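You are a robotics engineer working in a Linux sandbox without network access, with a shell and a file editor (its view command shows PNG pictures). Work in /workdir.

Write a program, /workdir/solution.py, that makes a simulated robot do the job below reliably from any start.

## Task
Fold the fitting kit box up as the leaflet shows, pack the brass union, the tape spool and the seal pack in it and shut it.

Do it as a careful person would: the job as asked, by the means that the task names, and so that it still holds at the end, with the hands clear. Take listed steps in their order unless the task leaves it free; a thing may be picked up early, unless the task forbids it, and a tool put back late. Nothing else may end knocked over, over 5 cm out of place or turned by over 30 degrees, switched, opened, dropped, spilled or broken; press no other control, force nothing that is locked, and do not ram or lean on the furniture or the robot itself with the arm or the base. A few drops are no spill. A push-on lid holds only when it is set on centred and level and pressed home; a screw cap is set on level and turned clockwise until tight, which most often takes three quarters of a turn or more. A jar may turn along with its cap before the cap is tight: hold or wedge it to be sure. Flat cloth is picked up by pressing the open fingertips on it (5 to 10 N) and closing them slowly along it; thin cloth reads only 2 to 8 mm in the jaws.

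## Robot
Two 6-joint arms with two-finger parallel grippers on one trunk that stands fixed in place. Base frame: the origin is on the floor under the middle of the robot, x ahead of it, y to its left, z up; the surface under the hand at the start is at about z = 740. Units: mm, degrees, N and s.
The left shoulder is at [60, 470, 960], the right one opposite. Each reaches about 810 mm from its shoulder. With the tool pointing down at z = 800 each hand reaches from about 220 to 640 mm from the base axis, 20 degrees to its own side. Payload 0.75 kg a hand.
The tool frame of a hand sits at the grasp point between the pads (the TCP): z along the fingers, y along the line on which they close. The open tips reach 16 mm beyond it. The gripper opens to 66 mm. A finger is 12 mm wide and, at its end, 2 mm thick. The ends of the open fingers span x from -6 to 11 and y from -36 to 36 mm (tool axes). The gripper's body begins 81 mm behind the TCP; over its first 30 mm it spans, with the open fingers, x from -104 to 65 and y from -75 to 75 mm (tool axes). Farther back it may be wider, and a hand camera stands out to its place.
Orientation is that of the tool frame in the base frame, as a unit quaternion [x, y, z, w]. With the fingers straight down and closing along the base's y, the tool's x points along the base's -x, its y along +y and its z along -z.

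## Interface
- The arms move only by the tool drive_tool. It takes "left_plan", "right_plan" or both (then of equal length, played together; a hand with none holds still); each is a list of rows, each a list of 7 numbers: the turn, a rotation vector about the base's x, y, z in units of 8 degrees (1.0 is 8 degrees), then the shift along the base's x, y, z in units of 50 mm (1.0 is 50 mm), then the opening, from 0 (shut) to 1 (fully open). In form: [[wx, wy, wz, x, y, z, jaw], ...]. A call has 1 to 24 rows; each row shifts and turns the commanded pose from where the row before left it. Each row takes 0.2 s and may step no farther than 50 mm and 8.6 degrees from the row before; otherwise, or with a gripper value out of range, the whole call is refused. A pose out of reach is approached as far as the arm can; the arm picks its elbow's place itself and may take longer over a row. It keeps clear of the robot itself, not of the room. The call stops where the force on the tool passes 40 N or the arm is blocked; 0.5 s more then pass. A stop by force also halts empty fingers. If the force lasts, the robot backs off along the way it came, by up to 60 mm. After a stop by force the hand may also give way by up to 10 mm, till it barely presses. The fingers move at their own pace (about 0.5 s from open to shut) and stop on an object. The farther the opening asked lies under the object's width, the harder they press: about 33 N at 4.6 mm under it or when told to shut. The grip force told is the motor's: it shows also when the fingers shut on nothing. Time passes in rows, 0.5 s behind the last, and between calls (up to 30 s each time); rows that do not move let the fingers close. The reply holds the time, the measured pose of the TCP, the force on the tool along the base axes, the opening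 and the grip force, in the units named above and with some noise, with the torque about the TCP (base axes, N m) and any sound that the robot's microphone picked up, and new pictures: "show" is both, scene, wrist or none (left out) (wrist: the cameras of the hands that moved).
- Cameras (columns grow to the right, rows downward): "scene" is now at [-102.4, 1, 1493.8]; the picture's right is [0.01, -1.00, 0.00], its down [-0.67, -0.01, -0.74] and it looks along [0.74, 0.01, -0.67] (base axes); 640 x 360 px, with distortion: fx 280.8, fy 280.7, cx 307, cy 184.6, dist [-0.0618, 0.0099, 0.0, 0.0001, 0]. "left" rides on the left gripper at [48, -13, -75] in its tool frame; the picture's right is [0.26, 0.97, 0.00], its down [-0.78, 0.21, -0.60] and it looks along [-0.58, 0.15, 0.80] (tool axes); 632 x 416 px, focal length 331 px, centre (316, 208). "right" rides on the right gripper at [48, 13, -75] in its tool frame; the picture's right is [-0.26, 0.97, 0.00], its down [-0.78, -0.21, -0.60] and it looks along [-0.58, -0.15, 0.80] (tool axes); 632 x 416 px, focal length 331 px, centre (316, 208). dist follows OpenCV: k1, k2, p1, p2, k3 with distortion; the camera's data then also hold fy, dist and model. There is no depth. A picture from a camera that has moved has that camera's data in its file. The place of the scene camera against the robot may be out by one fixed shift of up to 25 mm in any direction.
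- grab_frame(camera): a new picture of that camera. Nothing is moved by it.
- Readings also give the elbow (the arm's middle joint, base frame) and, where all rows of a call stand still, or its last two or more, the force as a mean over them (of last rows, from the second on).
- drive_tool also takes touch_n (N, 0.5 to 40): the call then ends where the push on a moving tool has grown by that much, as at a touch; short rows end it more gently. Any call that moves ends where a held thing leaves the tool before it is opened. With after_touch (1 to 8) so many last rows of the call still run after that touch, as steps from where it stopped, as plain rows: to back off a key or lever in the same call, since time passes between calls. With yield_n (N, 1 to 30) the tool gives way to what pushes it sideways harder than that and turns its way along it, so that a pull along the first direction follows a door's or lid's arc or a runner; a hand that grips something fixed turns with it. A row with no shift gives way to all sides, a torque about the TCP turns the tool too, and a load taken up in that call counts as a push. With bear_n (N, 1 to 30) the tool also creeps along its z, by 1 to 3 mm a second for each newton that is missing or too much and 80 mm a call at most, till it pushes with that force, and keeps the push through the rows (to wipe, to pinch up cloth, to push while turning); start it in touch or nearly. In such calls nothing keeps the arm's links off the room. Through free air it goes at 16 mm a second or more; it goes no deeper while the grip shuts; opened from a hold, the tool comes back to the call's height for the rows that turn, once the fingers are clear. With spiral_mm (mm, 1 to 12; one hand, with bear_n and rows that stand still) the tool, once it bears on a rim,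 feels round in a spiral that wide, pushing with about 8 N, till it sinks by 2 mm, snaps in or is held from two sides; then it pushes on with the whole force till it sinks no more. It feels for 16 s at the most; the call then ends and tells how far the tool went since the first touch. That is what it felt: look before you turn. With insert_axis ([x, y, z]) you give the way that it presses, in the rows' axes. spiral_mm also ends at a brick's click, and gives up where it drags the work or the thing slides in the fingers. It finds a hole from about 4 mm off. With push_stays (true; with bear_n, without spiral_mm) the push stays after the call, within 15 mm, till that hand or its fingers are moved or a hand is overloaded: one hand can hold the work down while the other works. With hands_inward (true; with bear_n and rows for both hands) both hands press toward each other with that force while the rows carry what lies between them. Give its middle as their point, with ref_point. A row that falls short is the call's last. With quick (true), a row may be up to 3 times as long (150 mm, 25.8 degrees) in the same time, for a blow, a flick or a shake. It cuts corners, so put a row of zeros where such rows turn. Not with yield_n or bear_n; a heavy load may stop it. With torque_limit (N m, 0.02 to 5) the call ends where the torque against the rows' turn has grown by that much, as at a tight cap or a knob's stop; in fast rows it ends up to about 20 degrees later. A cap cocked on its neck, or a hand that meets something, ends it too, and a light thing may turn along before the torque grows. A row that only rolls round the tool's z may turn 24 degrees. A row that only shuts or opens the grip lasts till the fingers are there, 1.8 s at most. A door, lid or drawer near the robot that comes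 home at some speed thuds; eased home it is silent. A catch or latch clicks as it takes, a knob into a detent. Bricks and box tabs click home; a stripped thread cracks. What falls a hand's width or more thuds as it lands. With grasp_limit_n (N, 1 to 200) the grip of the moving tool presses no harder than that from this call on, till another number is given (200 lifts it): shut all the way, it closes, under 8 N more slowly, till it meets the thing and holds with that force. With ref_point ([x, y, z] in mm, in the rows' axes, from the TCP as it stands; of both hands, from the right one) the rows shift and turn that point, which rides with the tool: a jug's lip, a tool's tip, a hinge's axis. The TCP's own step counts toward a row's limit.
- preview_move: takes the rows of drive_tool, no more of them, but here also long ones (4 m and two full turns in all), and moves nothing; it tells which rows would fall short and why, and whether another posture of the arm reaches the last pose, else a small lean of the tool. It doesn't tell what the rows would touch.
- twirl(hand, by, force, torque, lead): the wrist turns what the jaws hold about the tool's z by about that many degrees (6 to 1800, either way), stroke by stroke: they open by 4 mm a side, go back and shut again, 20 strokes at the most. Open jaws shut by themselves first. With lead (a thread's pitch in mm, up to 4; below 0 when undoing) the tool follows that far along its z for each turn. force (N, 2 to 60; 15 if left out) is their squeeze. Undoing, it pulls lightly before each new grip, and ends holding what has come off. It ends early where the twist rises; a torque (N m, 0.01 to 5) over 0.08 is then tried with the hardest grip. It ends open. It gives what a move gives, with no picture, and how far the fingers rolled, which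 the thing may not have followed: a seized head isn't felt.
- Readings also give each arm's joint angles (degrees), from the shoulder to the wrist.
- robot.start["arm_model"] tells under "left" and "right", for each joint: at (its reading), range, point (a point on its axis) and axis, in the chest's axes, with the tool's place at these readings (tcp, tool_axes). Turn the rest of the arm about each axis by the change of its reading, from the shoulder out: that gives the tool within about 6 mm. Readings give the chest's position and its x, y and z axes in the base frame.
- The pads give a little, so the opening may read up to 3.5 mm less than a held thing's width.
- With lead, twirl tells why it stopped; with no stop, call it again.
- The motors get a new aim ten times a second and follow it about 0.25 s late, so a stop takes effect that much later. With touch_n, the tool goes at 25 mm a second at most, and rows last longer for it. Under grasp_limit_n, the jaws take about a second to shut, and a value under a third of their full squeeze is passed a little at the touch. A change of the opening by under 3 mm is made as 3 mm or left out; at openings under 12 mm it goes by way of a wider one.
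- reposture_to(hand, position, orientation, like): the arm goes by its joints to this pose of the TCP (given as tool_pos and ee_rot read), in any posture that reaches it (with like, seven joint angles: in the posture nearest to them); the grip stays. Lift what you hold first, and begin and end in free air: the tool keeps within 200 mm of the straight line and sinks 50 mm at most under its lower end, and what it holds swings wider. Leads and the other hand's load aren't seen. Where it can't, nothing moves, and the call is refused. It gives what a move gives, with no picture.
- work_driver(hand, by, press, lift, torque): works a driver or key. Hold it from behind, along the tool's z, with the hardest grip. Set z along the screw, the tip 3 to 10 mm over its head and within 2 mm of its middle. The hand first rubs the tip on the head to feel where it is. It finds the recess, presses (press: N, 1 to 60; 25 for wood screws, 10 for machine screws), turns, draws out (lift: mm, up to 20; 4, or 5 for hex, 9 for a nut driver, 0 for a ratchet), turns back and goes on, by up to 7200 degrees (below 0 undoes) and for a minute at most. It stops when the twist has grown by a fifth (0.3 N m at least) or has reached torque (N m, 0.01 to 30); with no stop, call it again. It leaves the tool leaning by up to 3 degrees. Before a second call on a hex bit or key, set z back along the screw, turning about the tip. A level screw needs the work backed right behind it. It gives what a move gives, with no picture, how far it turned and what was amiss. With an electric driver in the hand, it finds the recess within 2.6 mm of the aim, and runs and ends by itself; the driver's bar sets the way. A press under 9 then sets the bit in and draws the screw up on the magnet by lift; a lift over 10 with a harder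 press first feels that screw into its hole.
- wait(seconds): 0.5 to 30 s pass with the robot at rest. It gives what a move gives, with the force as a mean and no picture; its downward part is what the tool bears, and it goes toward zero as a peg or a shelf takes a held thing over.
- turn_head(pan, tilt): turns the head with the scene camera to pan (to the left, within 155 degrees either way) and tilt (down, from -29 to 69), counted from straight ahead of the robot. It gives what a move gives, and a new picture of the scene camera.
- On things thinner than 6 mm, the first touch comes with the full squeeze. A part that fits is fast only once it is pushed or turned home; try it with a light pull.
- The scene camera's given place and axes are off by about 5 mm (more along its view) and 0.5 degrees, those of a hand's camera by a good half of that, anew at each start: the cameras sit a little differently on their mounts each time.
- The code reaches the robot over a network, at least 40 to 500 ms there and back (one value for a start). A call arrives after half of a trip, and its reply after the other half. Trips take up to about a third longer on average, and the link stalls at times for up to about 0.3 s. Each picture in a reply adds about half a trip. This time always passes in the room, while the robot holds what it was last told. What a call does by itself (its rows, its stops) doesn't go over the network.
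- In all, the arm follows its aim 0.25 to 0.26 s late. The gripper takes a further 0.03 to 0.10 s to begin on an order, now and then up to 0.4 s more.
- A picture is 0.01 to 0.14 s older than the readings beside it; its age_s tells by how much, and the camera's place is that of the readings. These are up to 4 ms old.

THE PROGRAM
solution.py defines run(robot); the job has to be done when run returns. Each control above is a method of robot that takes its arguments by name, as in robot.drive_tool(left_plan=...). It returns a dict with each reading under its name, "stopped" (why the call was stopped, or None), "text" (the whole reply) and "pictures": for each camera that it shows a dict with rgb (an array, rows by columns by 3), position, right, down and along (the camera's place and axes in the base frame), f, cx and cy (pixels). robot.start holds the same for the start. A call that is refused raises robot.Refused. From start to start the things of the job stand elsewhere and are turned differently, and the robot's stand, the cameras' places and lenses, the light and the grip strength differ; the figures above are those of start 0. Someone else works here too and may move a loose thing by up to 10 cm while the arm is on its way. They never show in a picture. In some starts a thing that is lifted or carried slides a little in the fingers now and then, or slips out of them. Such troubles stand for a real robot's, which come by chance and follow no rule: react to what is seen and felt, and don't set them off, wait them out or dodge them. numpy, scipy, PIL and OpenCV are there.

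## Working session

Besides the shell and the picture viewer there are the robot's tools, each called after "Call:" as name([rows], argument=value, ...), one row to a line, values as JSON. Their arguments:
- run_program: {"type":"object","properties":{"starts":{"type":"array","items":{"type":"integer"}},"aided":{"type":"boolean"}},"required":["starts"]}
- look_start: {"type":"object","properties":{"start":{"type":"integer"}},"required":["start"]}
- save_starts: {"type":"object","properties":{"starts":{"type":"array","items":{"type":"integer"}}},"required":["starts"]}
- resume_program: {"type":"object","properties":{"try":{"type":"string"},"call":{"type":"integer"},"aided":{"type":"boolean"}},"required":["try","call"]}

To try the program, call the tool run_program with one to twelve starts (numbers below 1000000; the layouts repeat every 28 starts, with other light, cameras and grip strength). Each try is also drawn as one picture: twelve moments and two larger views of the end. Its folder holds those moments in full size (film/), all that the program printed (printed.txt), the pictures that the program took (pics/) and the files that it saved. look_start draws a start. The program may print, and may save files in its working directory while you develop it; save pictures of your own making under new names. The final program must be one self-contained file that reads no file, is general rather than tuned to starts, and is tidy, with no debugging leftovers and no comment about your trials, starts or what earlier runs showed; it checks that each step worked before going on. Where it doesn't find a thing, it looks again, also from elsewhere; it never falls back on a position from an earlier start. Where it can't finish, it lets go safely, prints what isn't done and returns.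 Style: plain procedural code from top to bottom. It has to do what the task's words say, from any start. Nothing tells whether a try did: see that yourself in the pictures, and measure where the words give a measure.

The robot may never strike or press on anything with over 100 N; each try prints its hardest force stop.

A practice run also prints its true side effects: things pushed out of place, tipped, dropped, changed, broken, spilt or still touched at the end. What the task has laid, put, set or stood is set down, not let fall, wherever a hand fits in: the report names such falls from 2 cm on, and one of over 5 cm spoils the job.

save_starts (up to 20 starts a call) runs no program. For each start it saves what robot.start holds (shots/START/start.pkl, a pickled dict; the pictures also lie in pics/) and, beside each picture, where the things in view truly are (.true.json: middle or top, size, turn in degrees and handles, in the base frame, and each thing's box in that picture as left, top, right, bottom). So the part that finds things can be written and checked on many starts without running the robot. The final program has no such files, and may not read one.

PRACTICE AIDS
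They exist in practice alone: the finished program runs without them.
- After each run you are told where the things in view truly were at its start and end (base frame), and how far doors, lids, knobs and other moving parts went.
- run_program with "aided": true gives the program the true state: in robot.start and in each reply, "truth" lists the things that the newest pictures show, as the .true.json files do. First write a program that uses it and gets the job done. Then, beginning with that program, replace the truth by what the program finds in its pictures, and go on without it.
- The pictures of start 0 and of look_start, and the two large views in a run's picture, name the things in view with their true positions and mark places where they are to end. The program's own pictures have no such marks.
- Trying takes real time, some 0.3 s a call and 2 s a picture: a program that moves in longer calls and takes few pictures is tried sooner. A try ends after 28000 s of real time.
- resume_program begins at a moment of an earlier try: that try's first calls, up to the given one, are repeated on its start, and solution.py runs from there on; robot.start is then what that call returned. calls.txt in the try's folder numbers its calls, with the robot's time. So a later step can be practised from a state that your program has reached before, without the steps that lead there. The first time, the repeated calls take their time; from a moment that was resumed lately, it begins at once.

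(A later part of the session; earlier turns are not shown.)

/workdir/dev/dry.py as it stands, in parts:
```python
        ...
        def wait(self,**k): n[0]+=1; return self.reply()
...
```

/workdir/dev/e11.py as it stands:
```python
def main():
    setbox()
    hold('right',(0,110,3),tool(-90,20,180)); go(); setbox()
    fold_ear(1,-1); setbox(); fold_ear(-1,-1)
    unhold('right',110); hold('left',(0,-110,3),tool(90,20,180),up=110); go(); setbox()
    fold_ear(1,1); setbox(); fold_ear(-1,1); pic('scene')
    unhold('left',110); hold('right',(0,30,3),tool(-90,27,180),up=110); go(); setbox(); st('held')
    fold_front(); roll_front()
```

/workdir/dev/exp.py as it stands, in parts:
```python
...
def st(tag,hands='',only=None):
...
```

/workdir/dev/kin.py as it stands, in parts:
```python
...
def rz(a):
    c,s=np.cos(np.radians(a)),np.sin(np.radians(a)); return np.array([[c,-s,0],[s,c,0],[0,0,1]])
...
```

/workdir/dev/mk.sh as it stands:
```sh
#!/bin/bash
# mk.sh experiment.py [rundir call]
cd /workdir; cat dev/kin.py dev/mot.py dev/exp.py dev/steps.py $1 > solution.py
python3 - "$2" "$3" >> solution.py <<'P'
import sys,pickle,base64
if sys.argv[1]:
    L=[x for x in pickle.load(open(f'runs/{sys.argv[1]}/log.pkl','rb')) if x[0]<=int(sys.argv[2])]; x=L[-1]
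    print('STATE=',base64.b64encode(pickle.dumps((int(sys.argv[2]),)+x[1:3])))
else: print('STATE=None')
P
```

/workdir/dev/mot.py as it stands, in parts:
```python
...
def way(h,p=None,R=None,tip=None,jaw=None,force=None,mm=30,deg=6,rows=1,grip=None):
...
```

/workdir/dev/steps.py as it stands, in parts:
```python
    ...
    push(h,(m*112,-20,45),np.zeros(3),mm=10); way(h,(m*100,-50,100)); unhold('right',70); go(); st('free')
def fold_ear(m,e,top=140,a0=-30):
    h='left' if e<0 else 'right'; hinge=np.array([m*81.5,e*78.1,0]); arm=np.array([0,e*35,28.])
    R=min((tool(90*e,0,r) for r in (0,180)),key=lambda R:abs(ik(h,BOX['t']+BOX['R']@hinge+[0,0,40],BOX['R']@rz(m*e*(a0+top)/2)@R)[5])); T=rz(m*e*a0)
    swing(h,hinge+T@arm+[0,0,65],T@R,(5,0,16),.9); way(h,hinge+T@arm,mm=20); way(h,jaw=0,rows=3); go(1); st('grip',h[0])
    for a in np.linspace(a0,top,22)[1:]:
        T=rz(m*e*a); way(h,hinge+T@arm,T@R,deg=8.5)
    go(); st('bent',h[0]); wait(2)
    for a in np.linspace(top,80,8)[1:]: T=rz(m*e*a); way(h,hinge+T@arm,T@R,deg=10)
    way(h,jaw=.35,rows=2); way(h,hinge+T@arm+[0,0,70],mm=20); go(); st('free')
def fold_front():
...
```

Call:
resume_program(try="034_start13", call=30, aided=true)

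```text
start 13: the program ran to its end; ended at 235 s after 42 calls; force stops 0; side effects: kit box is still touched; kit box inner is still touched; picture: runs/035_start13/film.png
truly, at the start (base frame, mm): fitting kit box middle [434.0, 18.0, 741.0], turned -168.0 degrees; brass union middle [547.0, 306.0, 752.0], turned -64.0 degrees; fitting kit box inside top [435.0, 16.0, 743.0], turned -168.0 degrees; tape spool middle [466.0, 386.0, 749.0], turned 74.0 degrees; seal pack middle [347.0, -353.0, 751.0], turned 55.0 degrees; fitting kit box right back ear middle [351.0, -109.0, 741.0], turned to 0.0 degrees (shut 90.0, open 0.0); fitting kit box right front ear middle [308.0, 101.0, 741.0], turned to -0.0 degrees (shut 90.0, open 0.0); fitting kit box right lid wing middle [383.0, -210.0, 741.0], turned to 0.0 degrees (shut 90.0, open 0.0); fitting kit box inner wall middle [401.0, 179.0, 741.0], turned to -0.0 degrees (shut 90.0, open 0.0); fitting kit box wall top middle [407.0, 151.0, 741.0], turned to -0.0 degrees (shut 90.0, open 0.0); fitting kit box right side middle [329.0, -4.0, 741.0], turned to -0.0 degrees (shut 90.0, open 0.0); fitting kit box front wall middle [412.0, 123.0, 741.0], turned to -0.0 degrees (shut 90.0, open 0.0); fitting kit box back wall middle [456.0, -87.0, 741.0], turned to -0.0 degrees (shut 90.0, open 0.0); fitting kit box lid middle [477.0, -187.0, 741.0], turned to 0.0 degrees (shut 90.0, open 0.0); fitting kit box left front ear middle [517.0, 145.0, 741.0], turned to -0.0 degrees (shut 90.0, open 0.0); fitting kit box lid flap middle [497.0, -283.0, 741.0], turned to 0.0 degrees (shut 90.0, open 0.0)
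truly, at the end (base frame, mm): fitting kit box middle [395.0, 15.0, 741.0], turned -174.0 degrees; brass union middle [547.0, 306.0, 752.0], turned -64.0 degrees; fitting kit box inside top [396.0, 13.0, 743.0], turned -174.0 degrees; tape spool middle [466.0, 386.0, 749.0], turned 74.0 degrees; seal pack middle [347.0, -353.0, 751.0], turned 55.0 degrees; fitting kit box front wall middle [386.0, 96.0, 767.0], turned to 90.3 degrees (shut 90.0, open 0.0); fitting kit box inner wall middle [387.0, 87.0, 772.0], turned to 120.3 degrees (shut 90.0, open 0.0); fitting kit box wall top middle [387.0, 93.0, 795.0], turned to 52.6 degrees (shut 90.0, open 0.0); fitting kit box back wall middle [407.0, -92.0, 741.0], turned to 0.1 degrees (shut 90.0, open 0.0); fitting kit box right back ear middle [351.0, -75.0, 768.0], turned to 78.7 degrees (shut 90.0, open 0.0); fitting kit box left back ear middle [459.0, -63.0, 768.0], turned to 77.3 degrees (shut 90.0, open 0.0); fitting kit box left side middle [477.0, 24.0, 767.0], turned to 88.0 degrees (shut 90.0, open 0.0); fitting kit box right side middle [313.0, 5.0, 767.0], turned to 88.0 degrees (shut 90.0, open 0.0); fitting kit box lid middle [418.0, -193.0, 742.0], turned to -0.1 degrees (shut 90.0, open 0.0); fitting kit box left lid wing middle [515.0, -186.0, 742.0], turned to 0.2 degrees (shut 90.0, open 0.0); fitting kit box right lid wing middle [323.0, -207.0, 742.0], turned to 0.2 degrees (shut 90.0, open 0.0)
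truly, parts that move: fitting kit box right back ear turns from 90 (shut) to 0 (open) degrees: 0 at the start, -64.7 to 140.1 on the way, 78.7 at the end; fitting kit box right front ear turns from 90 (shut) to 0 (open) degrees: -0 at the start, -64.7 to 140 on the way, 89.8 at the end; fitting kit box right lid wing turns from 90 (shut) to 0 (open) degrees: 0 at the start, 0 to 0.2 on the way, 0.2 at the end; fitting kit box inner wall turns from 90 (shut) to 0 (open) degrees: -0 at the start, -0 to 120.3 on the way, 120.3 at the end; fitting kit box wall top turns from 90 (shut) to 0 (open) degrees: -0 at the start, -0 to 60.2 on the way, 52.6 at the end; fitting kit box right side turns from 90 (shut) to 0 (open) degrees: -0 at the start, -0 to 156.7 on the way, 88 at the end; fitting kit box front wall turns from 90 (shut) to 0 (open) degrees: -0 at the start, -0.1 to 92 on the way, 90.3 at the end; fitting kit box back wall turns from 90 (shut) to 0 (open) degrees: -0 at the start, -1.2 to 0.6 on the way, 0.1 at the end
#33 grip l:[ 97.9 -108.5 25.3] e[-1 -0 -3] r[-0 0 -0] F[1 -1 3] g2 rfe=-29 rbe=-33 lbe=-30 rs=91 wt=1
#34 bent l:[ 59. -50.5 26.8] e[0 1 -1] r[-0 0 0] F[3 -5 1] g2 rfe=140 rs=89
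#36 free rfe=79 rs=90 ls=90
#37 grip l:[-101.2 -109.1 28.4] e[-2 -1 0] r[-0 -0 0] F[1 -2 5] g2 lfe=-31 ls=89
#38 bent l:[-58.5 -50.2 28.9] e[1 1 1] r[-0 -0 -0] F[10 -14 3] g2 lfe=140 ls=90
#40 free lfe=79
#43 grip r:[ 98.9 112.7 24.2] e[-0 4 -4] r[0 0 0] F[-0 -0 4] g2 rbe=-30
#44 bent r:[56.9 50.7 26. ] e[-2 -1 -2] r[-0 0 0] F[5 5 1] g2 rbe=140 rs=88
#46 free rbe=79 rs=89
#48 grip r:[-100.7 110.9 24.8] e[-2 2 -3] r[-0 0 0] F[12 8 1] g2 lbe=-29 ls=91
#49 bent r:[-57. 49.5 26.2] e[2 -2 -2] r[0 0 1] F[13 11 0] g2 box[1 0 3] -1 t1 lbe=137 fw=1 ls=89 bw=-1
#51 free fw=-0 lbe=77 bw=0
#54 held
#56 cracked l:[ 0.7 -142.9 80.7] e[1 15 6] r[2 1 -0] F[-1 -3 -5] g66 iw=11 wt=22 fw=37 ls=86 rs=86 lfe=81 rfe=81
#57 let go iw=0 wt=7 fw=12 lfe=79 rfe=79
#59 upright l:[ 0.7 -78.6 84.7] e[1 4 1] r[0 0 -1] F[-1 1 3] g56 wt=13 iw=4 fw=87 lfe=89 rfe=89 ls=82 rs=83
#60 t40 l:[ 1.9 -57. 80.9] e[2 -0 -3] r[-0 -0 -0] F[6 -10 5] g56 wt=29 iw=12 fw=92 lfe=104 rfe=104
#61 t90 l:[ -0.7 -41.5 55.2] e[-1 0 1] r[1 0 -0] F[6 -10 15] g57 wt=46 iw=46 lfe=102 rfe=103
#63 eased l:[ -1.5 -56.3 78.1] e[-1 2 0] r[0 -0 -0] F[-5 5 -5] g56 wt=35 iw=31 fw=82 lfe=88 rfe=88 ls=84 rs=84
#64 f0 l:[ -1.7 -44.4 50.6] e[-2 -2 -3] r[-0 -0 0] F[4 -4 7] g54 wt=56 fw=86 iw=49 lfe=90 rfe=90
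#65 f30 l:[ -1.4 -46.6 34.9] e[-1 -0 -2] r[-0 -0 -0] F[4 -5 5] g42 iw=69 wt=58 fw=89 lfe=91 rfe=91 ls=86 rs=86
STOP stopped in row 4 (left hand): the held thing left the tool; the commanded pose is now the measured one
#66 f60 l:[ -1.6 -57.5 23.8] e[0 0 0] r[0 0 0] F[-3 2 0] g27 iw=92 wt=59 lfe=89 rfe=89 ls=87 rs=87
STOP stopped in row 3 (left hand): the held thing left the tool; the commanded pose is now the measured one
#67 f70 l:[ -1.1 -62.5 21. ] e[0 0 0] r[0 0 0] F[-4 5 1] g22 iw=101
#68 f80 l:[ -2.1 -68.3 19.9] e[-2 0 -0] r[1 0 0] F[4 -6 1] g14 iw=110 fw=90 wt=60
#69 f90 l:[ -1. -73. 20.1] e[-1 1 1] r[0 0 0] F[3 -4 1] g11 iw=118 fw=90 wt=59 ls=88 rs=88
#70 pinched l:[ -1. -76.7 19.9] e[-1 -2 0] r[-0 -0 0] F[6 -11 5] g8 iw=120 wt=60
#71 open l:[ 1.6 -70.6 18.6] e[2 4 -1] r[1 0 -0] F[-7 14 -5] g27 iw=120 wt=52
```

```bash
cd /workdir; python3 - <<'E'
s=open('dev/steps.py').read()
s=s.replace("top=140,a0=-30","top=154,a0=-30").replace("arm=np.array([0,e*35,28.])","arm=np.array([0,e*39,31.])").replace("st('bent',h[0]); wait(2)","st('bent',h[0]); wait(9)")
s=s.replace("""    for a in np.linspace(top,80,8)[1:]: T=rz(m*e*a); way(h,hinge+T@arm,T@R,deg=10)
    way(h,jaw=.35,rows=2); way(h,hinge+T@arm+[0,0,70],mm=20)""","""    for a in np.linspace(top,90,8)[1:]: T=rz(m*e*a); way(h,hinge+T@arm,T@R,deg=10,force=(-2*m,0,-1))
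    way(h,rows=2); way(h,jaw=.35,rows=3,force=(0,0,0)); way(h,hinge+T@arm+[0,0,70],mm=20)""")
open('dev/steps.py','w').write(s)
E
dev/mk.sh dev/e11.py 034_start13 30; python3 dev/dry.py
```

```text
Traceback (most recent call last):
  File "/workdir/dev/dry.py", line 49, in <module>
    if __name__=='__main__': main(int(sys.argv[1]) if len(sys.argv)>1 else 13)
                             ~~~~^^^^^^^^^^^^^^^^^^^^^^^^^^^^^^^^^^^^^^^^^^^^^
  File "/workdir/dev/dry.py", line 47, in main
    with contextlib.redirect_stdout(io.StringIO() if quiet else sys.stdout): G['run'](R())
                                                                             ~~~~~~~~^^^^^
  File "solution.py", line 146, in run
    try: main()
         ~~~~^^
  File "solution.py", line 241, in main
    fold_ear(1,-1); setbox(); fold_ear(-1,-1)
    ~~~~~~~~^^^^^^
  File "solution.py", line 205, in fold_ear
    T=rz(m*e*a); way(h,hinge+T@arm,T@R,deg=8.5)
                 ~~~^^^^^^^^^^^^^^^^^^^^^^^^^^^
  File "solution.py", line 75, in way
    if q is None or (q<LIM[:,0]).any() or (q>LIM[:,1]).any() or abs(q-A['off']-A['q']).max()>60: raise ValueError(f'{h} out of reach {p0+(p-p0)*t} {q} {A["q"]}')
                                                                                                 ^^^^^^^^^^^^^^^^^^^^^^^^^^^^^^^^^^^^^^^^^^^^^^^^^^^^^^^^^^^^^^^^
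ValueError: left out of reach [ 61.8 -44.6  31. ] [  57.8   40.7   82.     0.    57.4 -175.1] [  57.3   40.6   82.1    0.4   57.2 -166.7]
```

Call:
resume_program(try="034_start13", call=30, aided=true)

```text
start 13: the program crashed; ended at 114 s after 3 calls; force stops 0; side effects: kit box back is still touched; kit box right front ear is still touched; picture: runs/036_start13/film.png
truly, at the start (base frame, mm): fitting kit box middle [434.0, 18.0, 741.0], turned -168.0 degrees; brass union middle [547.0, 306.0, 752.0], turned -64.0 degrees; fitting kit box inside top [435.0, 16.0, 743.0], turned -168.0 degrees; tape spool middle [466.0, 386.0, 749.0], turned 74.0 degrees; seal pack middle [347.0, -353.0, 751.0], turned 55.0 degrees; fitting kit box right back ear middle [351.0, -109.0, 741.0], turned to 0.0 degrees (shut 90.0, open 0.0); fitting kit box right front ear middle [308.0, 101.0, 741.0], turned to -0.0 degrees (shut 90.0, open 0.0); fitting kit box right lid wing middle [383.0, -210.0, 741.0], turned to 0.0 degrees (shut 90.0, open 0.0); fitting kit box inner wall middle [401.0, 179.0, 741.0], turned to -0.0 degrees (shut 90.0, open 0.0); fitting kit box wall top middle [407.0, 151.0, 741.0], turned to -0.0 degrees (shut 90.0, open 0.0); fitting kit box right side middle [329.0, -4.0, 741.0], turned to -0.0 degrees (shut 90.0, open 0.0); fitting kit box front wall middle [412.0, 123.0, 741.0], turned to -0.0 degrees (shut 90.0, open 0.0); fitting kit box back wall middle [456.0, -87.0, 741.0], turned to -0.0 degrees (shut 90.0, open 0.0); fitting kit box lid middle [477.0, -187.0, 741.0], turned to 0.0 degrees (shut 90.0, open 0.0); fitting kit box left front ear middle [517.0, 145.0, 741.0], turned to -0.0 degrees (shut 90.0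, open 0.0); fitting kit box lid flap middle [497.0, -283.0, 741.0], turned to 0.0 degrees (shut 90.0, open 0.0)
truly, at the end (base frame, mm): fitting kit box middle [393.0, 13.0, 742.0], turned -173.0 degrees; brass union middle [547.0, 306.0, 752.0], turned -64.0 degrees; fitting kit box inside top [393.0, 11.0, 743.0], turned -173.0 degrees; tape spool middle [466.0, 386.0, 749.0], turned 74.0 degrees; seal pack middle [347.0, -353.0, 751.0], turned 55.0 degrees; fitting kit box right front ear middle [286.0, 104.0, 767.0], turned to -28.8 degrees (shut 90.0, open 0.0); fitting kit box back wall middle [406.0, -93.0, 741.0], turned to 0.0 degrees (shut 90.0, open 0.0); fitting kit box lid middle [419.0, -195.0, 742.0], turned to 0.5 degrees (shut 90.0, open 0.0); fitting kit box right back ear middle [310.0, -100.0, 767.0], turned to -33.4 degrees (shut 90.0, open 0.0); fitting kit box left back ear middle [501.0, -77.0, 767.0], turned to -30.2 degrees (shut 90.0, open 0.0); fitting kit box front wall middle [380.0, 120.0, 742.0], turned to 0.0 degrees (shut 90.0, open 0.0); fitting kit box right side middle [313.0, 3.0, 767.0], turned to 91.0 degrees (shut 90.0, open 0.0); fitting kit box inner wall middle [373.0, 176.0, 742.0], turned to -0.0 degrees (shut 90.0, open 0.0); fitting kit box right lid wing middle [323.0, -210.0, 742.0], turned to 0.2 degrees (shut 90.0, open 0.0); fitting kit box left lid wing middle [515.0, -186.0, 742.0], turned to 0.2 degrees (shut 90.0, open 0.0); fitting kit box left side middle [474.0, 23.0, 767.0], turned to 90.4 degrees (shut 90.0, open 0.0)
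truly, parts that move: fitting kit box right back ear turns from 90 (shut) to 0 (open) degrees: 0 at the start, -33.4 to 0 on the way, -33.4 at the end; fitting kit box right front ear turns from 90 (shut) to 0 (open) degrees: -0 at the start, -33.4 to -0 on the way, -28.8 at the end; fitting kit box right lid wing turns from 90 (shut) to 0 (open) degrees: 0 at the start, 0 to 0.2 on the way, 0.2 at the end; fitting kit box inner wall turns from 90 (shut) to 0 (open) degrees: -0 at the start, -0 to -0 on the way, -0 at the end; fitting kit box wall top turns from 90 (shut) to 0 (open) degrees: -0 at the start, -0 to 0.8 on the way, 0.8 at the end; fitting kit box right side turns from 90 (shut) to 0 (open) degrees: -0 at the start, -0 to 91.5 on the way, 91 at the end; fitting kit box front wall turns from 90 (shut) to 0 (open) degrees: -0 at the start, -0 to -0 on the way, 0 at the end; fitting kit box back wall turns from 90 (shut) to 0 (open) degrees: -0 at the start, -0 to 0.2 on the way, 0 at the end
#33 grip l:[ 100.1 -111.8 27.7] e[-1 0 -3] r[-0 -0 -1] F[1 -1 1] g2 rfe=-29 rbe=-33 wt=1 rs=91 ls=90
Traceback (most recent call last):
  File "solution.py", line 146, in run
    try: main()
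         ~~~~^^
  File "solution.py", line 241, in main
    fold_ear(1,-1); setbox(); fold_ear(-1,-1)
    ~~~~~~~~^^^^^^
  File "solution.py", line 205, in fold_ear
    T=rz(m*e*a); way(h,hinge+T@arm,T@R,deg=8.5)
                 ~~~^^^^^^^^^^^^^^^^^^^^^^^^^^^
  File "solution.py", line 75, in way
    if q is None or (q<LIM[:,0]).any() or (q>LIM[:,1]).any() or abs(q-A['off']-A['q']).max()>60: raise ValueError(f'{h} out of reach {p0+(p-p0)*t} {q} {A["q"]}')
                                                                                                 ^^^^^^^^^^^^^^^^^^^^^^^^^^^^^^^^^^^^^^^^^^^^^^^^^^^^^^^^^^^^^^^^
ValueError: left out of reach [ 64.4 -43.   31. ] [  58.    40.5   82.2    0.    57.2 -179. ] [  57.6   40.4   82.4    0.4   57.1 -170.5]
```

```bash
cd /workdir && ls dev && cat dev/kin.py && cat dev/mot.py
```

```text
dry.py
e10.py
e11.py
e6.py
e7.py
e8.py
e9.py
exp.py
fitoutline.py
flat.py
geo.py
kin.py
mk.sh
mont.py
mot.py
old
rect.py
steps.py
import numpy as np
from scipy.spatial.transform import Rotation as Rot
DOWN = np.diag([-1.,1,-1])
SIDE={'left':1,'right':-1}
def rx(a):
    c,s=np.cos(np.radians(a)),np.sin(np.radians(a)); return np.array([[1,0,0],[0,c,-s],[0,s,c]])
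def ry(a):
    c,s=np.cos(np.radians(a)),np.sin(np.radians(a)); return np.array([[c,0,s],[0,1,0],[-s,0,c]])
def rz(a):
    c,s=np.cos(np.radians(a)),np.sin(np.radians(a)); return np.array([[c,-s,0],[s,c,0],[0,0,1]])
UP=np.hypot(300,60); KN=np.degrees(np.arctan2(60,300)); FORE=300.; HAND=199.7
LIM=np.array([[-175,175],[-104,70],[2,178],[-175,175],[-105,126],[-175,175]])
def fk(h,q,full=False):
    s=SIDE[h]; sh=np.array([60,470*s,960.]); A=rz(-s*q[0]); B=A@ry(q[1]); el=sh+B@[60,0,300]
    C=B@ry(q[2]); wr=el+C[:,2]*FORE; D=C@rz(-s*q[3]); E=D@ry(q[4]); R=E@rz(-s*q[5]); p=wr+R[:,2]*HAND
    if full: return p,R,np.array([sh,sh,el,el,wr,wr]),np.array([-s*A[:,2],A[:,1],A[:,1],-s*C[:,2],D[:,1],-s*R[:,2]])
    return p,R
def jac(h,q):
    p,R,P,A=fk(h,q,True); return np.vstack([np.cross(A,p-P).T,A.T])
def ik(h,p,R,near=None):
    s=SIDE[h]; w=np.asarray(p)-R[:,2]*HAND-[60,470*s,960]; az=np.degrees(np.arctan2(w[1],w[0])); r=np.hypot(w[0],w[1]); d=np.hypot(r,w[2])
    if d>UP+FORE-.01: return None
    a=np.degrees(np.arccos((UP**2+d*d-FORE**2)/(2*UP*d))); b=np.degrees(np.arccos((UP**2+FORE**2-d*d)/(2*UP*FORE)))
    q1=np.degrees(np.arctan2(r,w[2]))-a-KN; q2=180-b+KN
    M=(rz(az)@ry(q1+q2)).T@R; q4=np.degrees(np.arccos(np.clip(M[2,2],-1,1)))
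    q3=np.degrees(np.arctan2(M[1,2],M[0,2])); q5=np.degrees(np.arctan2(M[2,1],-M[2,0]))
    wrap=lambda x:(x+180)%360-180
    sols=[np.array([-s*az,q1,q2,-s*q3,q4,-s*q5]),np.array([-s*az,q1,q2,wrap(-s*q3+180),-q4,wrap(-s*q5+180)])]
    if near is None: return sols[0]
    return min(sols,key=lambda q:np.abs(q-near).sum())
def joints(r,h): return np.array(r[h+'_joint angles'])[[0,1,3,4,5,6]]
def pose(r,h): return np.array(r[h+'_tool_pos']), Rot.from_quat(r[h+'_ee_rot']).as_matrix()
def grav(h,q):
    p,R,P,A=fk(h,q,True)
    ms=[(.8,P[1]+(P[2]-P[1])*.68,2),(.75,P[2]+(P[4]-P[2])*.55,3),(.85,P[4]+R@[-8,0,85],6)]
    t=np.zeros(6)
    for m,c,n in ms: t[:n]+=(np.cross(c-P[:n],[0,0,-9.81e-3*m])*A[:n]).sum(1)
    return t
FRICTION=np.array([.17,.68,.45,.12,.15,.28]); SAG=np.array([0,.15,.16,.75,.3,0])
KP=np.array([78,220,230,52,88,20.])
S={'log':[]}
ARM={}
BOX={'t':np.zeros(3),'R':np.eye(3)}
def init(robot):
    S['robot']=robot; S['r']=robot.start
    for h in SIDE:
        q=qread(h); pc,Rc=fk(h,q-SAG*grav(h,q))
        ARM[h]=dict(cmd=(pc,DOWN),off=np.zeros(6),slack=np.zeros(6),jaw=1.,q=q,force=np.zeros(3),tip=np.array([5,0,16.]),queue=[],last=None)
def qread(h):
    q=ik(h,*pose(S['r'],h),joints(S['r'],h))
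    return joints(S['r'],h) if q is None else q
def true_pose(h): return fk(h,qread(h)+ARM[h]['off'])
def tool(az,tilt,roll=0): return rz(az)@ry(-tilt)@DOWN@rz(roll)
def in_box(p,R): return BOX['R'].T@(p-BOX['t']),BOX['R'].T@R
def tip_at(h,tip=None,aim=False):
    A=ARM[h]; p,R=in_box(*fk(h,(A['q'] if aim else qread(h))+A['off']))
    return p+R@(np.array(A['tip'] if tip is None else tip)*[1,A['jaw'],1]),R
def queue_row(h,q,jaw,force,grip=None):
    A=ARM[h]; A['slack']=np.clip(A['slack']+(q-A['q'])*4,-FRICTION,FRICTION)
    tau=jac(h,q).T@np.r_[force,np.cross(fk(h,q)[1]@(A['tip']*[1,jaw,1]),force)]/1000
    if (q<LIM[:,0]+1).any() or (q>LIM[:,1]-1).any(): raise ValueError(f'{h} joint limit {q}')
    A.update(q=q,jaw=jaw,force=force)
    A['queue'].append((*fk(h,q-SAG*grav(h,q)+A['slack']+np.degrees(tau/KP)),jaw if grip is None else grip))
def way(h,p=None,R=None,tip=None,jaw=None,force=None,mm=30,deg=6,rows=1,grip=None):
    A=ARM[h]
    if tip is not None: A['tip']=np.array(tip,float)
    p0,R0=tip_at(h,aim=True); j0,f0=A['jaw'],A['force']
    p=p0 if p is None else np.array(p,float); R=R0 if R is None else R
    jaw=j0 if jaw is None else jaw; f=f0 if force is None else BOX['R']@np.array(force,float)
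    w=Rot.from_matrix(R@R0.T).as_rotvec()
    n=int(np.ceil(max(np.linalg.norm(p-p0)/mm,np.degrees(np.linalg.norm(w))/deg,rows)))
    for t in np.arange(1,n+1)/n:
        Rt=BOX['R']@Rot.from_rotvec(w*t).as_matrix()@R0; j=j0+(jaw-j0)*t
        q=ik(h,BOX['t']+BOX['R']@(p0+(p-p0)*t)-Rt@(A['tip']*[1,j,1]),Rt,A['q']+A['off'])
        if q is None or (q<LIM[:,0]).any() or (q>LIM[:,1]).any() or abs(q-A['off']-A['q']).max()>60: raise ValueError(f'{h} out of reach {p0+(p-p0)*t} {q} {A["q"]}')
        queue_row(h,q-A['off'],j,f0+(f-f0)*t,grip)
def swing(h,p,R,tip=None,jaw=None,mm=40,deg=8):
    A=ARM[h]
    if tip is not None: A['tip']=np.array(tip,float)
    jaw=A['jaw'] if jaw is None else jaw; R=BOX['R']@R
    q1=ik(h,BOX['t']+BOX['R']@np.array(p,float)-R@(A['tip']*[1,jaw,1]),R)
    if q1 is None: raise ValueError(f'{h} out of reach {p}')
    q0=A['q']; q1=q1-A['off']; P=[fk(h,q0+(q1-q0)*t) for t in np.linspace(0,1,11)]
    n=int(10*max(max(np.linalg.norm(b[0]-a[0])/mm,np.degrees(Rot.from_matrix(b[1]@a[1].T).magnitude())/deg) for a,b in zip(P,P[1:])))+1
    for t in np.arange(1,n+1)/n: queue_row(h,q0+(q1-q0)*t,jaw,np.zeros(3))
def go(hold=0,**kw):
    hands=[h for h in SIDE if ARM[h]['queue']]; rows={h:[] for h in hands}
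    for i in range(max(len(ARM[h]['queue']) for h in hands)+hold):
        step={}
        for h in hands:
            A=ARM[h]; p,R,j=A['queue'][min(i,len(A['queue'])-1)]
            step[h]=(Rot.from_matrix(R@A['cmd'][1].T).as_rotvec(degrees=True),p-A['cmd'][0],j); A['cmd']=(p,R)
        n=int(max(max(np.linalg.norm(w)/8.5,np.linalg.norm(d)/49.5) for w,d,j in step.values()))+1
        for h,(w,d,j) in step.items(): rows[h]+=[[*(w/8/n),*(d/50/n),j]]*n
    for h in hands: ARM[h]['queue']=[]
    for i in range(0,len(rows[hands[0]]),24):
        S['r']=r=S['robot'].drive_tool(**{h+'_plan':v[i:i+24] for h,v in rows.items()},**kw); S['calls']=S.get('calls',0)+1
        extra=[l for l in r['text'].split('\n') if l and not l.startswith(('stop','left_','right_','time','chest','head','left joints','right joints','truth'))]
        if extra: print('TEXT',extra)
        if r['stopped']:
            print('STOP',r['stopped'])
            for h in SIDE: q=qread(h); ARM[h].update(cmd=fk(h,q-SAG*grav(h,q)),q=q,force=np.zeros(3),slack=np.zeros(6))
            break
    S['log'].append((S['calls'],{h:dict(ARM[h]) for h in SIDE},dict(BOX),{k:v for k,v in r.items() if k not in ('pictures','text')}))
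    return r
```

```bash
cd /workdir && cat dev/steps.py && cat dev/exp.py && cat dev/e10.py && cat dev/e11.py && cat dev/mk.sh
```

```text
PRESS=18
OTHER={'left':'right','right':'left'}
def cs(a): return np.cos(np.radians(a)),np.sin(np.radians(a))
def low(R,toward=None):
    """lowest corner of the fingertips, of the finger that lies toward the given direction"""
    return (10 if R[2,0]<0 else 0,0 if toward is None else 33*np.sign(R[:,1]@toward),16)
def hold(h,p,R,press=PRESS,up=80):
    swing(h,np.add(p,[0,0,up]),R,low(R),0); way(h,np.add(p,[0,0,10]),mm=25); way(h,p,force=(0,0,-2),mm=3); way(h,force=(0,0,-press),rows=3)
def unhold(h,up=90):
    way(h,force=(0,0,0),rows=2); way(h,tip_at(h,aim=True)[0]+[0,0,up],mm=25)
def push(h,p,force,**kw):
    """hand h pushes, the other hand braces the box against it"""
    way(h,p,force=force,**kw); n=len(ARM[h]['queue'])-len(ARM[OTHER[h]]['queue'])
    way(OTHER[h],force=(-.6*force[0],-.6*force[1],-PRESS),rows=max(n,1))
def drag(x,y,yaw):
    spots={'left':((0,-120,3),tool(115,10)),'right':((0,120,3),tool(-115,10))}
    for h in SIDE: hold(h,*spots[h],press=15)
    go(); st('down','lr')
    t0=BOX['t'].copy(); a0=np.degrees(np.arctan2(BOX['R'][1,0],BOX['R'][0,0])); da=(yaw-a0+180)%360-180; d=np.array([x,y,740])-t0
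    n=int(max(np.linalg.norm(d)/10,abs(da)/3))+1
    for t in np.arange(1,n+1)/n:
        BOX.update(t=t0+d*t,R=rz(a0+da*t))
        for h in SIDE:
            v=spots[h][0]-tip_at(h,aim=True)[0]; way(h,*spots[h],force=v/np.linalg.norm(v)*4+[0,0,-15],mm=99,deg=99)
    go(); st('dragged','lr')
    for h in SIDE: unhold(h)
    go(); st('up')
def crack(h,hinge,out,length,R,F=14,top=28):
    """friction lift of a flat flap whose edge lies length beyond hinge along out; leaves it a little raised"""
    hinge,out=np.array(hinge,float),np.array(out,float); up=np.array([0,0,1.]); edge=hinge+out*length
    swing(h,edge+out*8+up*70,R,low(R,out),1)
    way(h,edge+out*7+up*10,mm=20); way(h,edge+out*6,force=-3*up,mm=3); go(1)
    push(h,edge-out,-5*out-2*up,mm=4); push(h,None,-F*out-up,rows=3)
    for a in np.arange(4,top+30,4):
        c,s=cs(a); r=out*c+up*s; push(h,hinge+length*r,-F*out+up*min(a,12)/4,mm=20)
        if a>=top:
            go(); st('cracked',h[0])
            if tip_at(h)[0][2]>length*cs(top-2)[1]: break
    push(h,tip_at(h)[0]+out*(10+length*(1-c)),np.zeros(3),rows=2); go(); st('let go')
def fold_side(m,t=8,top=150,F=12):
    h='left'; out=np.array([m,0,0.]); up=np.array([0,0,1.]); R=ry(m*5)@tool(90,15 if m>0 else 25,180)
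    hold('right',(-50*m,35,3),tool(-90,20,180)); go(); setbox()
    crack(h,(81.5*m,-20,0),out,51,R); setbox()
    way(h,(m*140,-20,8),mm=10); way(h,(m*139,-20,1),mm=4); push(h,(m*131,-20,1),-5*out,mm=4)
    for a,H in ((20,10),(32,10),(45,8),(60,6),(75,5),(90,4.5)):
        c,s=cs(a); push(h,(m*(83+51*c),-20,51*s-np.interp(a,[20,90],[8,13])),-H*out,mm=6)
        if a==45: go(); st('45','l')
    for a in (105,120,135):
        c,s=cs(a); push(h,(m*(81.5+38*c+1.5*s),-20,1.5+38*s-1.5*c),4.5*np.array([-m*s,0,c]),mm=6)
    c,s=cs(top); push(h,(m*(81.5+38*c+1.5*s),-20,1.5+38*s-1.5*c),F*np.array([-m*s,0,c]),rows=3)
    go(); st('over','l'); wait(t); st('waited')
    push(h,(m*112,-20,45),np.zeros(3),mm=10); way(h,(m*100,-50,100)); unhold('right',70); go(); st('free')
def fold_ear(m,e,top=154,a0=-30):
    h='left' if e<0 else 'right'; hinge=np.array([m*81.5,e*78.1,0]); arm=np.array([0,e*39,31.])
    R=min((tool(90*e,0,r) for r in (0,180)),key=lambda R:abs(ik(h,BOX['t']+BOX['R']@hinge+[0,0,40],BOX['R']@rz(m*e*(a0+top)/2)@R)[5])); T=rz(m*e*a0)
    swing(h,hinge+T@arm+[0,0,65],T@R,(5,0,16),.9); way(h,hinge+T@arm,mm=20); way(h,jaw=0,rows=3); go(1); st('grip',h[0])
    for a in np.linspace(a0,top,22)[1:]:
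        T=rz(m*e*a); way(h,hinge+T@arm,T@R,deg=8.5)
    go(); st('bent',h[0]); wait(9)
    for a in np.linspace(top,90,8)[1:]: T=rz(m*e*a); way(h,hinge+T@arm,T@R,deg=10,force=(-2*m,0,-1))
    way(h,rows=2); way(h,jaw=.35,rows=3,force=(0,0,0)); way(h,hinge+T@arm+[0,0,70],mm=20); go(); st('free')
def fold_front():
    h='left'; R=lambda t:tool(90,t,-90); fw=np.array([0,1.,0]); up=np.array([0,0,1.])
    crack(h,(0,-81.5,0),-fw,106.9,R(10),F=9,top=44); setbox()
    tip=(5,33*np.sign(R(0)[1,1]),16)
    way(h,(0,-215,60),R(35),tip=tip,jaw=0); way(h,(0,-195,10),R(50)); way(h,(0,-170,10),mm=15)
    for a in range(20,91,10):
        c,s=cs(a); push(h,(0,-83-82*c,1.5+82*s),2.5*(fw*s+up*c),mm=20)
    push(h,None,2.5*fw,jaw=.85,rows=7); go(); st('upright','l')
    for t in range(10,91,10):
        c,s=cs(t); r=np.interp(t,[0,40],[33,40]); push(h,(0,-81.5+r*s-1.5*c,52.5+r*c+1.5*s),6*(fw*c-up*s),R=R(50-t/9),mm=8)
        if t in (40,90): go(); st(f't{t}','l')
    wait(3)
    push(h,(0,-58,78),np.zeros(3),mm=8); go(); st('eased','l')
def roll_front():
    h='left'; R=lambda t:tool(90,t,-90); fw=np.array([0,1.,0]); up=np.array([0,0,1.])
    for f in range(0,91,10):
        c,s=cs(f); t=np.interp(f,[0,30,60,90],[40,25,12,0]); y=-74.7+33*c+1.5*s
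        push(h,(0,y-1,52.5-33*s+1.5*c),-5*up*c,R=R(t),jaw=(y+83)/cs(t)[0]/66,mm=6)
        if f in (0,30,60,70,80,90): go(1); st(f'f{f}','l')
    push(h,None,0*up,jaw=0.05); go(2); st('pinched','l')
    push(h,None,0*up,jaw=.4,rows=3); go(1); st('open','l'); pic('left')
def slide(h,p,press=14):
    """drag the pressed fingertip to p"""
    p=np.array(p,float)
    for _ in range(3):
        v=(p-tip_at(h)[0])*[1,1,0]; d=np.linalg.norm(v)
        if d<5: break
        way(h,force=v/d*6+[0,0,-press],rows=2); way(h,tip_at(h,aim=True)[0]+v,mm=8); go(); st('slid',h[0])
    way(h,np.r_[tip_at(h)[0][:2],p[2]],force=(0,0,-press),rows=2); go()
import pickle,base64
np.set_printoptions(linewidth=200,suppress=True,precision=1)
def setbox():
    if S.get('calls') and S['r']['time_s']==0: return
    T={x['name']:x for x in S['r']['truth']}; A=[0j]; B=[complex(*T['fitting kit box']['centre'][:2])]
    for n,p in {'front wall':-81.5j,'back wall':81.5j,'right side':81.5,'left side':-81.5}.items():
        if 'fitting kit box '+n in T: A.append(p); B.append(complex(*T['fitting kit box '+n]['pivot'][:2]))
    A=np.array(A);B=np.array(B); z=((B-B.mean())*np.conj(A-A.mean())).sum()+3000*np.exp(1j*np.radians(T['fitting kit box']['yaw'])); z/=abs(z); c=B.mean()-z*A.mean()
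    BOX['t']=np.array([c.real,c.imag,740.]); BOX['R']=rz(np.degrees(np.angle(z)))
SH={'inner wall':'iw','wall top':'wt','front wall':'fw','right front ear':'rfe','left front ear':'lfe','right back ear':'rbe','left back ear':'lbe','right side':'rs','left side':'ls','right lid wing':'rw','left lid wing':'lw','back wall':'bw','lid':'lid','lid flap':'fl'}
ANG={}
def st(tag,hands='',only=None):
    r=S['r']; s=f"#{S.get('calls',0)} {tag}"; f=lambda v:' '.join(f'{x:.0f}' for x in v)
    for h in SIDE:
        if h[0] in hands:
            p,R=tip_at(h); pa,Ra=tip_at(h,aim=True)
            s+=f" {h[0]}:{p} e[{f(p-pa)}] r[{f(Rot.from_matrix(R@Ra.T).as_rotvec(degrees=True))}] F[{f(BOX['R'].T@r[h+'_wrist_force'])}] g{r[h+'_grip_width']:.0f}"
    for x in r.get('truth',[]):
        if x['name']=='fitting kit box':
            d=BOX['R'].T@(x['centre']-BOX['t']); y=(x['yaw']-np.degrees(np.arctan2(BOX['R'][1,0],BOX['R'][0,0]))+180)%360-180
            if max(abs(d[0]),abs(d[1]),abs(d[2]-1),abs(y),x['tilt'])>1.4: s+=f" box[{f(d)}] {y:.0f} t{x['tilt']}"
        if 'now' in x:
            k=SH[x['name'][16:]]
            if abs(x['now']-ANG.get(k,0))>.7: s+=f" {k}={x['now']:.0f}"; ANG[k]=x['now']
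    print(' '.join(s.split()))
def pic(*cams):
    for c in cams: S['robot'].grab_frame(camera=c); S['calls']=S.get('calls',0)+1
def wait(t): S['r']=S['robot'].wait(seconds=t); S['calls']+=1
OFF13={'left':[0.14,0.07,-0.06,-0.42,0.11,-4.33],'right':[0.03,-0.58,0.45,0.9,-0.88,5.17]}
def begin13(robot):
    init(robot)
    for h in SIDE: ARM[h]['off']=np.array(OFF13[h])
    if STATE:
        S['calls'],a,b=pickle.loads(base64.b64decode(STATE)); ARM.update({h:dict(v,queue=[]) for h,v in a.items()}); BOX.update(b)
    else: setbox()
def cam_tool(h):
    s=SIDE[h]; return np.array([48.4,-12.8*s,-74.5]),np.array([[.256*s,.9667,0],[-.776,.2055*s,-.596],[-.576,.1525*s,.803]]).T
def savelog(): pickle.dump(S['log'],open('log.pkl','wb'))
def run(robot):
    begin13(robot)
    try: main()
    finally: savelog()
def main():
    setbox()
    fold_side(1,8,150,11)
    swing('left',(-60,-80,110),tool(90,25,180)); swing('right',(0,70,90),tool(-90,20,180)); go()
    fold_side(-1,8,150,13)
    hold('right',(0,110,3),tool(-90,20,180)); go(); setbox()
    fold_ear(1,-1); setbox(); fold_ear(-1,-1)
    unhold('right',110); hold('left',(0,-110,3),tool(90,20,180),up=110); go(); setbox()
    fold_ear(1,1); setbox(); fold_ear(-1,1); pic('scene')
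    unhold('left',110); hold('right',(0,30,3),tool(-90,27,180),up=110); go(); setbox(); st('held')
    fold_front(); roll_front()
def main():
    setbox()
    hold('right',(0,110,3),tool(-90,20,180)); go(); setbox()
    fold_ear(1,-1); setbox(); fold_ear(-1,-1)
    unhold('right',110); hold('left',(0,-110,3),tool(90,20,180),up=110); go(); setbox()
    fold_ear(1,1); setbox(); fold_ear(-1,1); pic('scene')
    unhold('left',110); hold('right',(0,30,3),tool(-90,27,180),up=110); go(); setbox(); st('held')
    fold_front(); roll_front()
#!/bin/bash
# mk.sh experiment.py [rundir call]
cd /workdir; cat dev/kin.py dev/mot.py dev/exp.py dev/steps.py $1 > solution.py
python3 - "$2" "$3" >> solution.py <<'P'
import sys,pickle,base64
if sys.argv[1]:
    L=[x for x in pickle.load(open(f'runs/{sys.argv[1]}/log.pkl','rb')) if x[0]<=int(sys.argv[2])]; x=L[-1]
    print('STATE=',base64.b64encode(pickle.dumps((int(sys.argv[2]),)+x[1:3])))
else: print('STATE=None')
P
```

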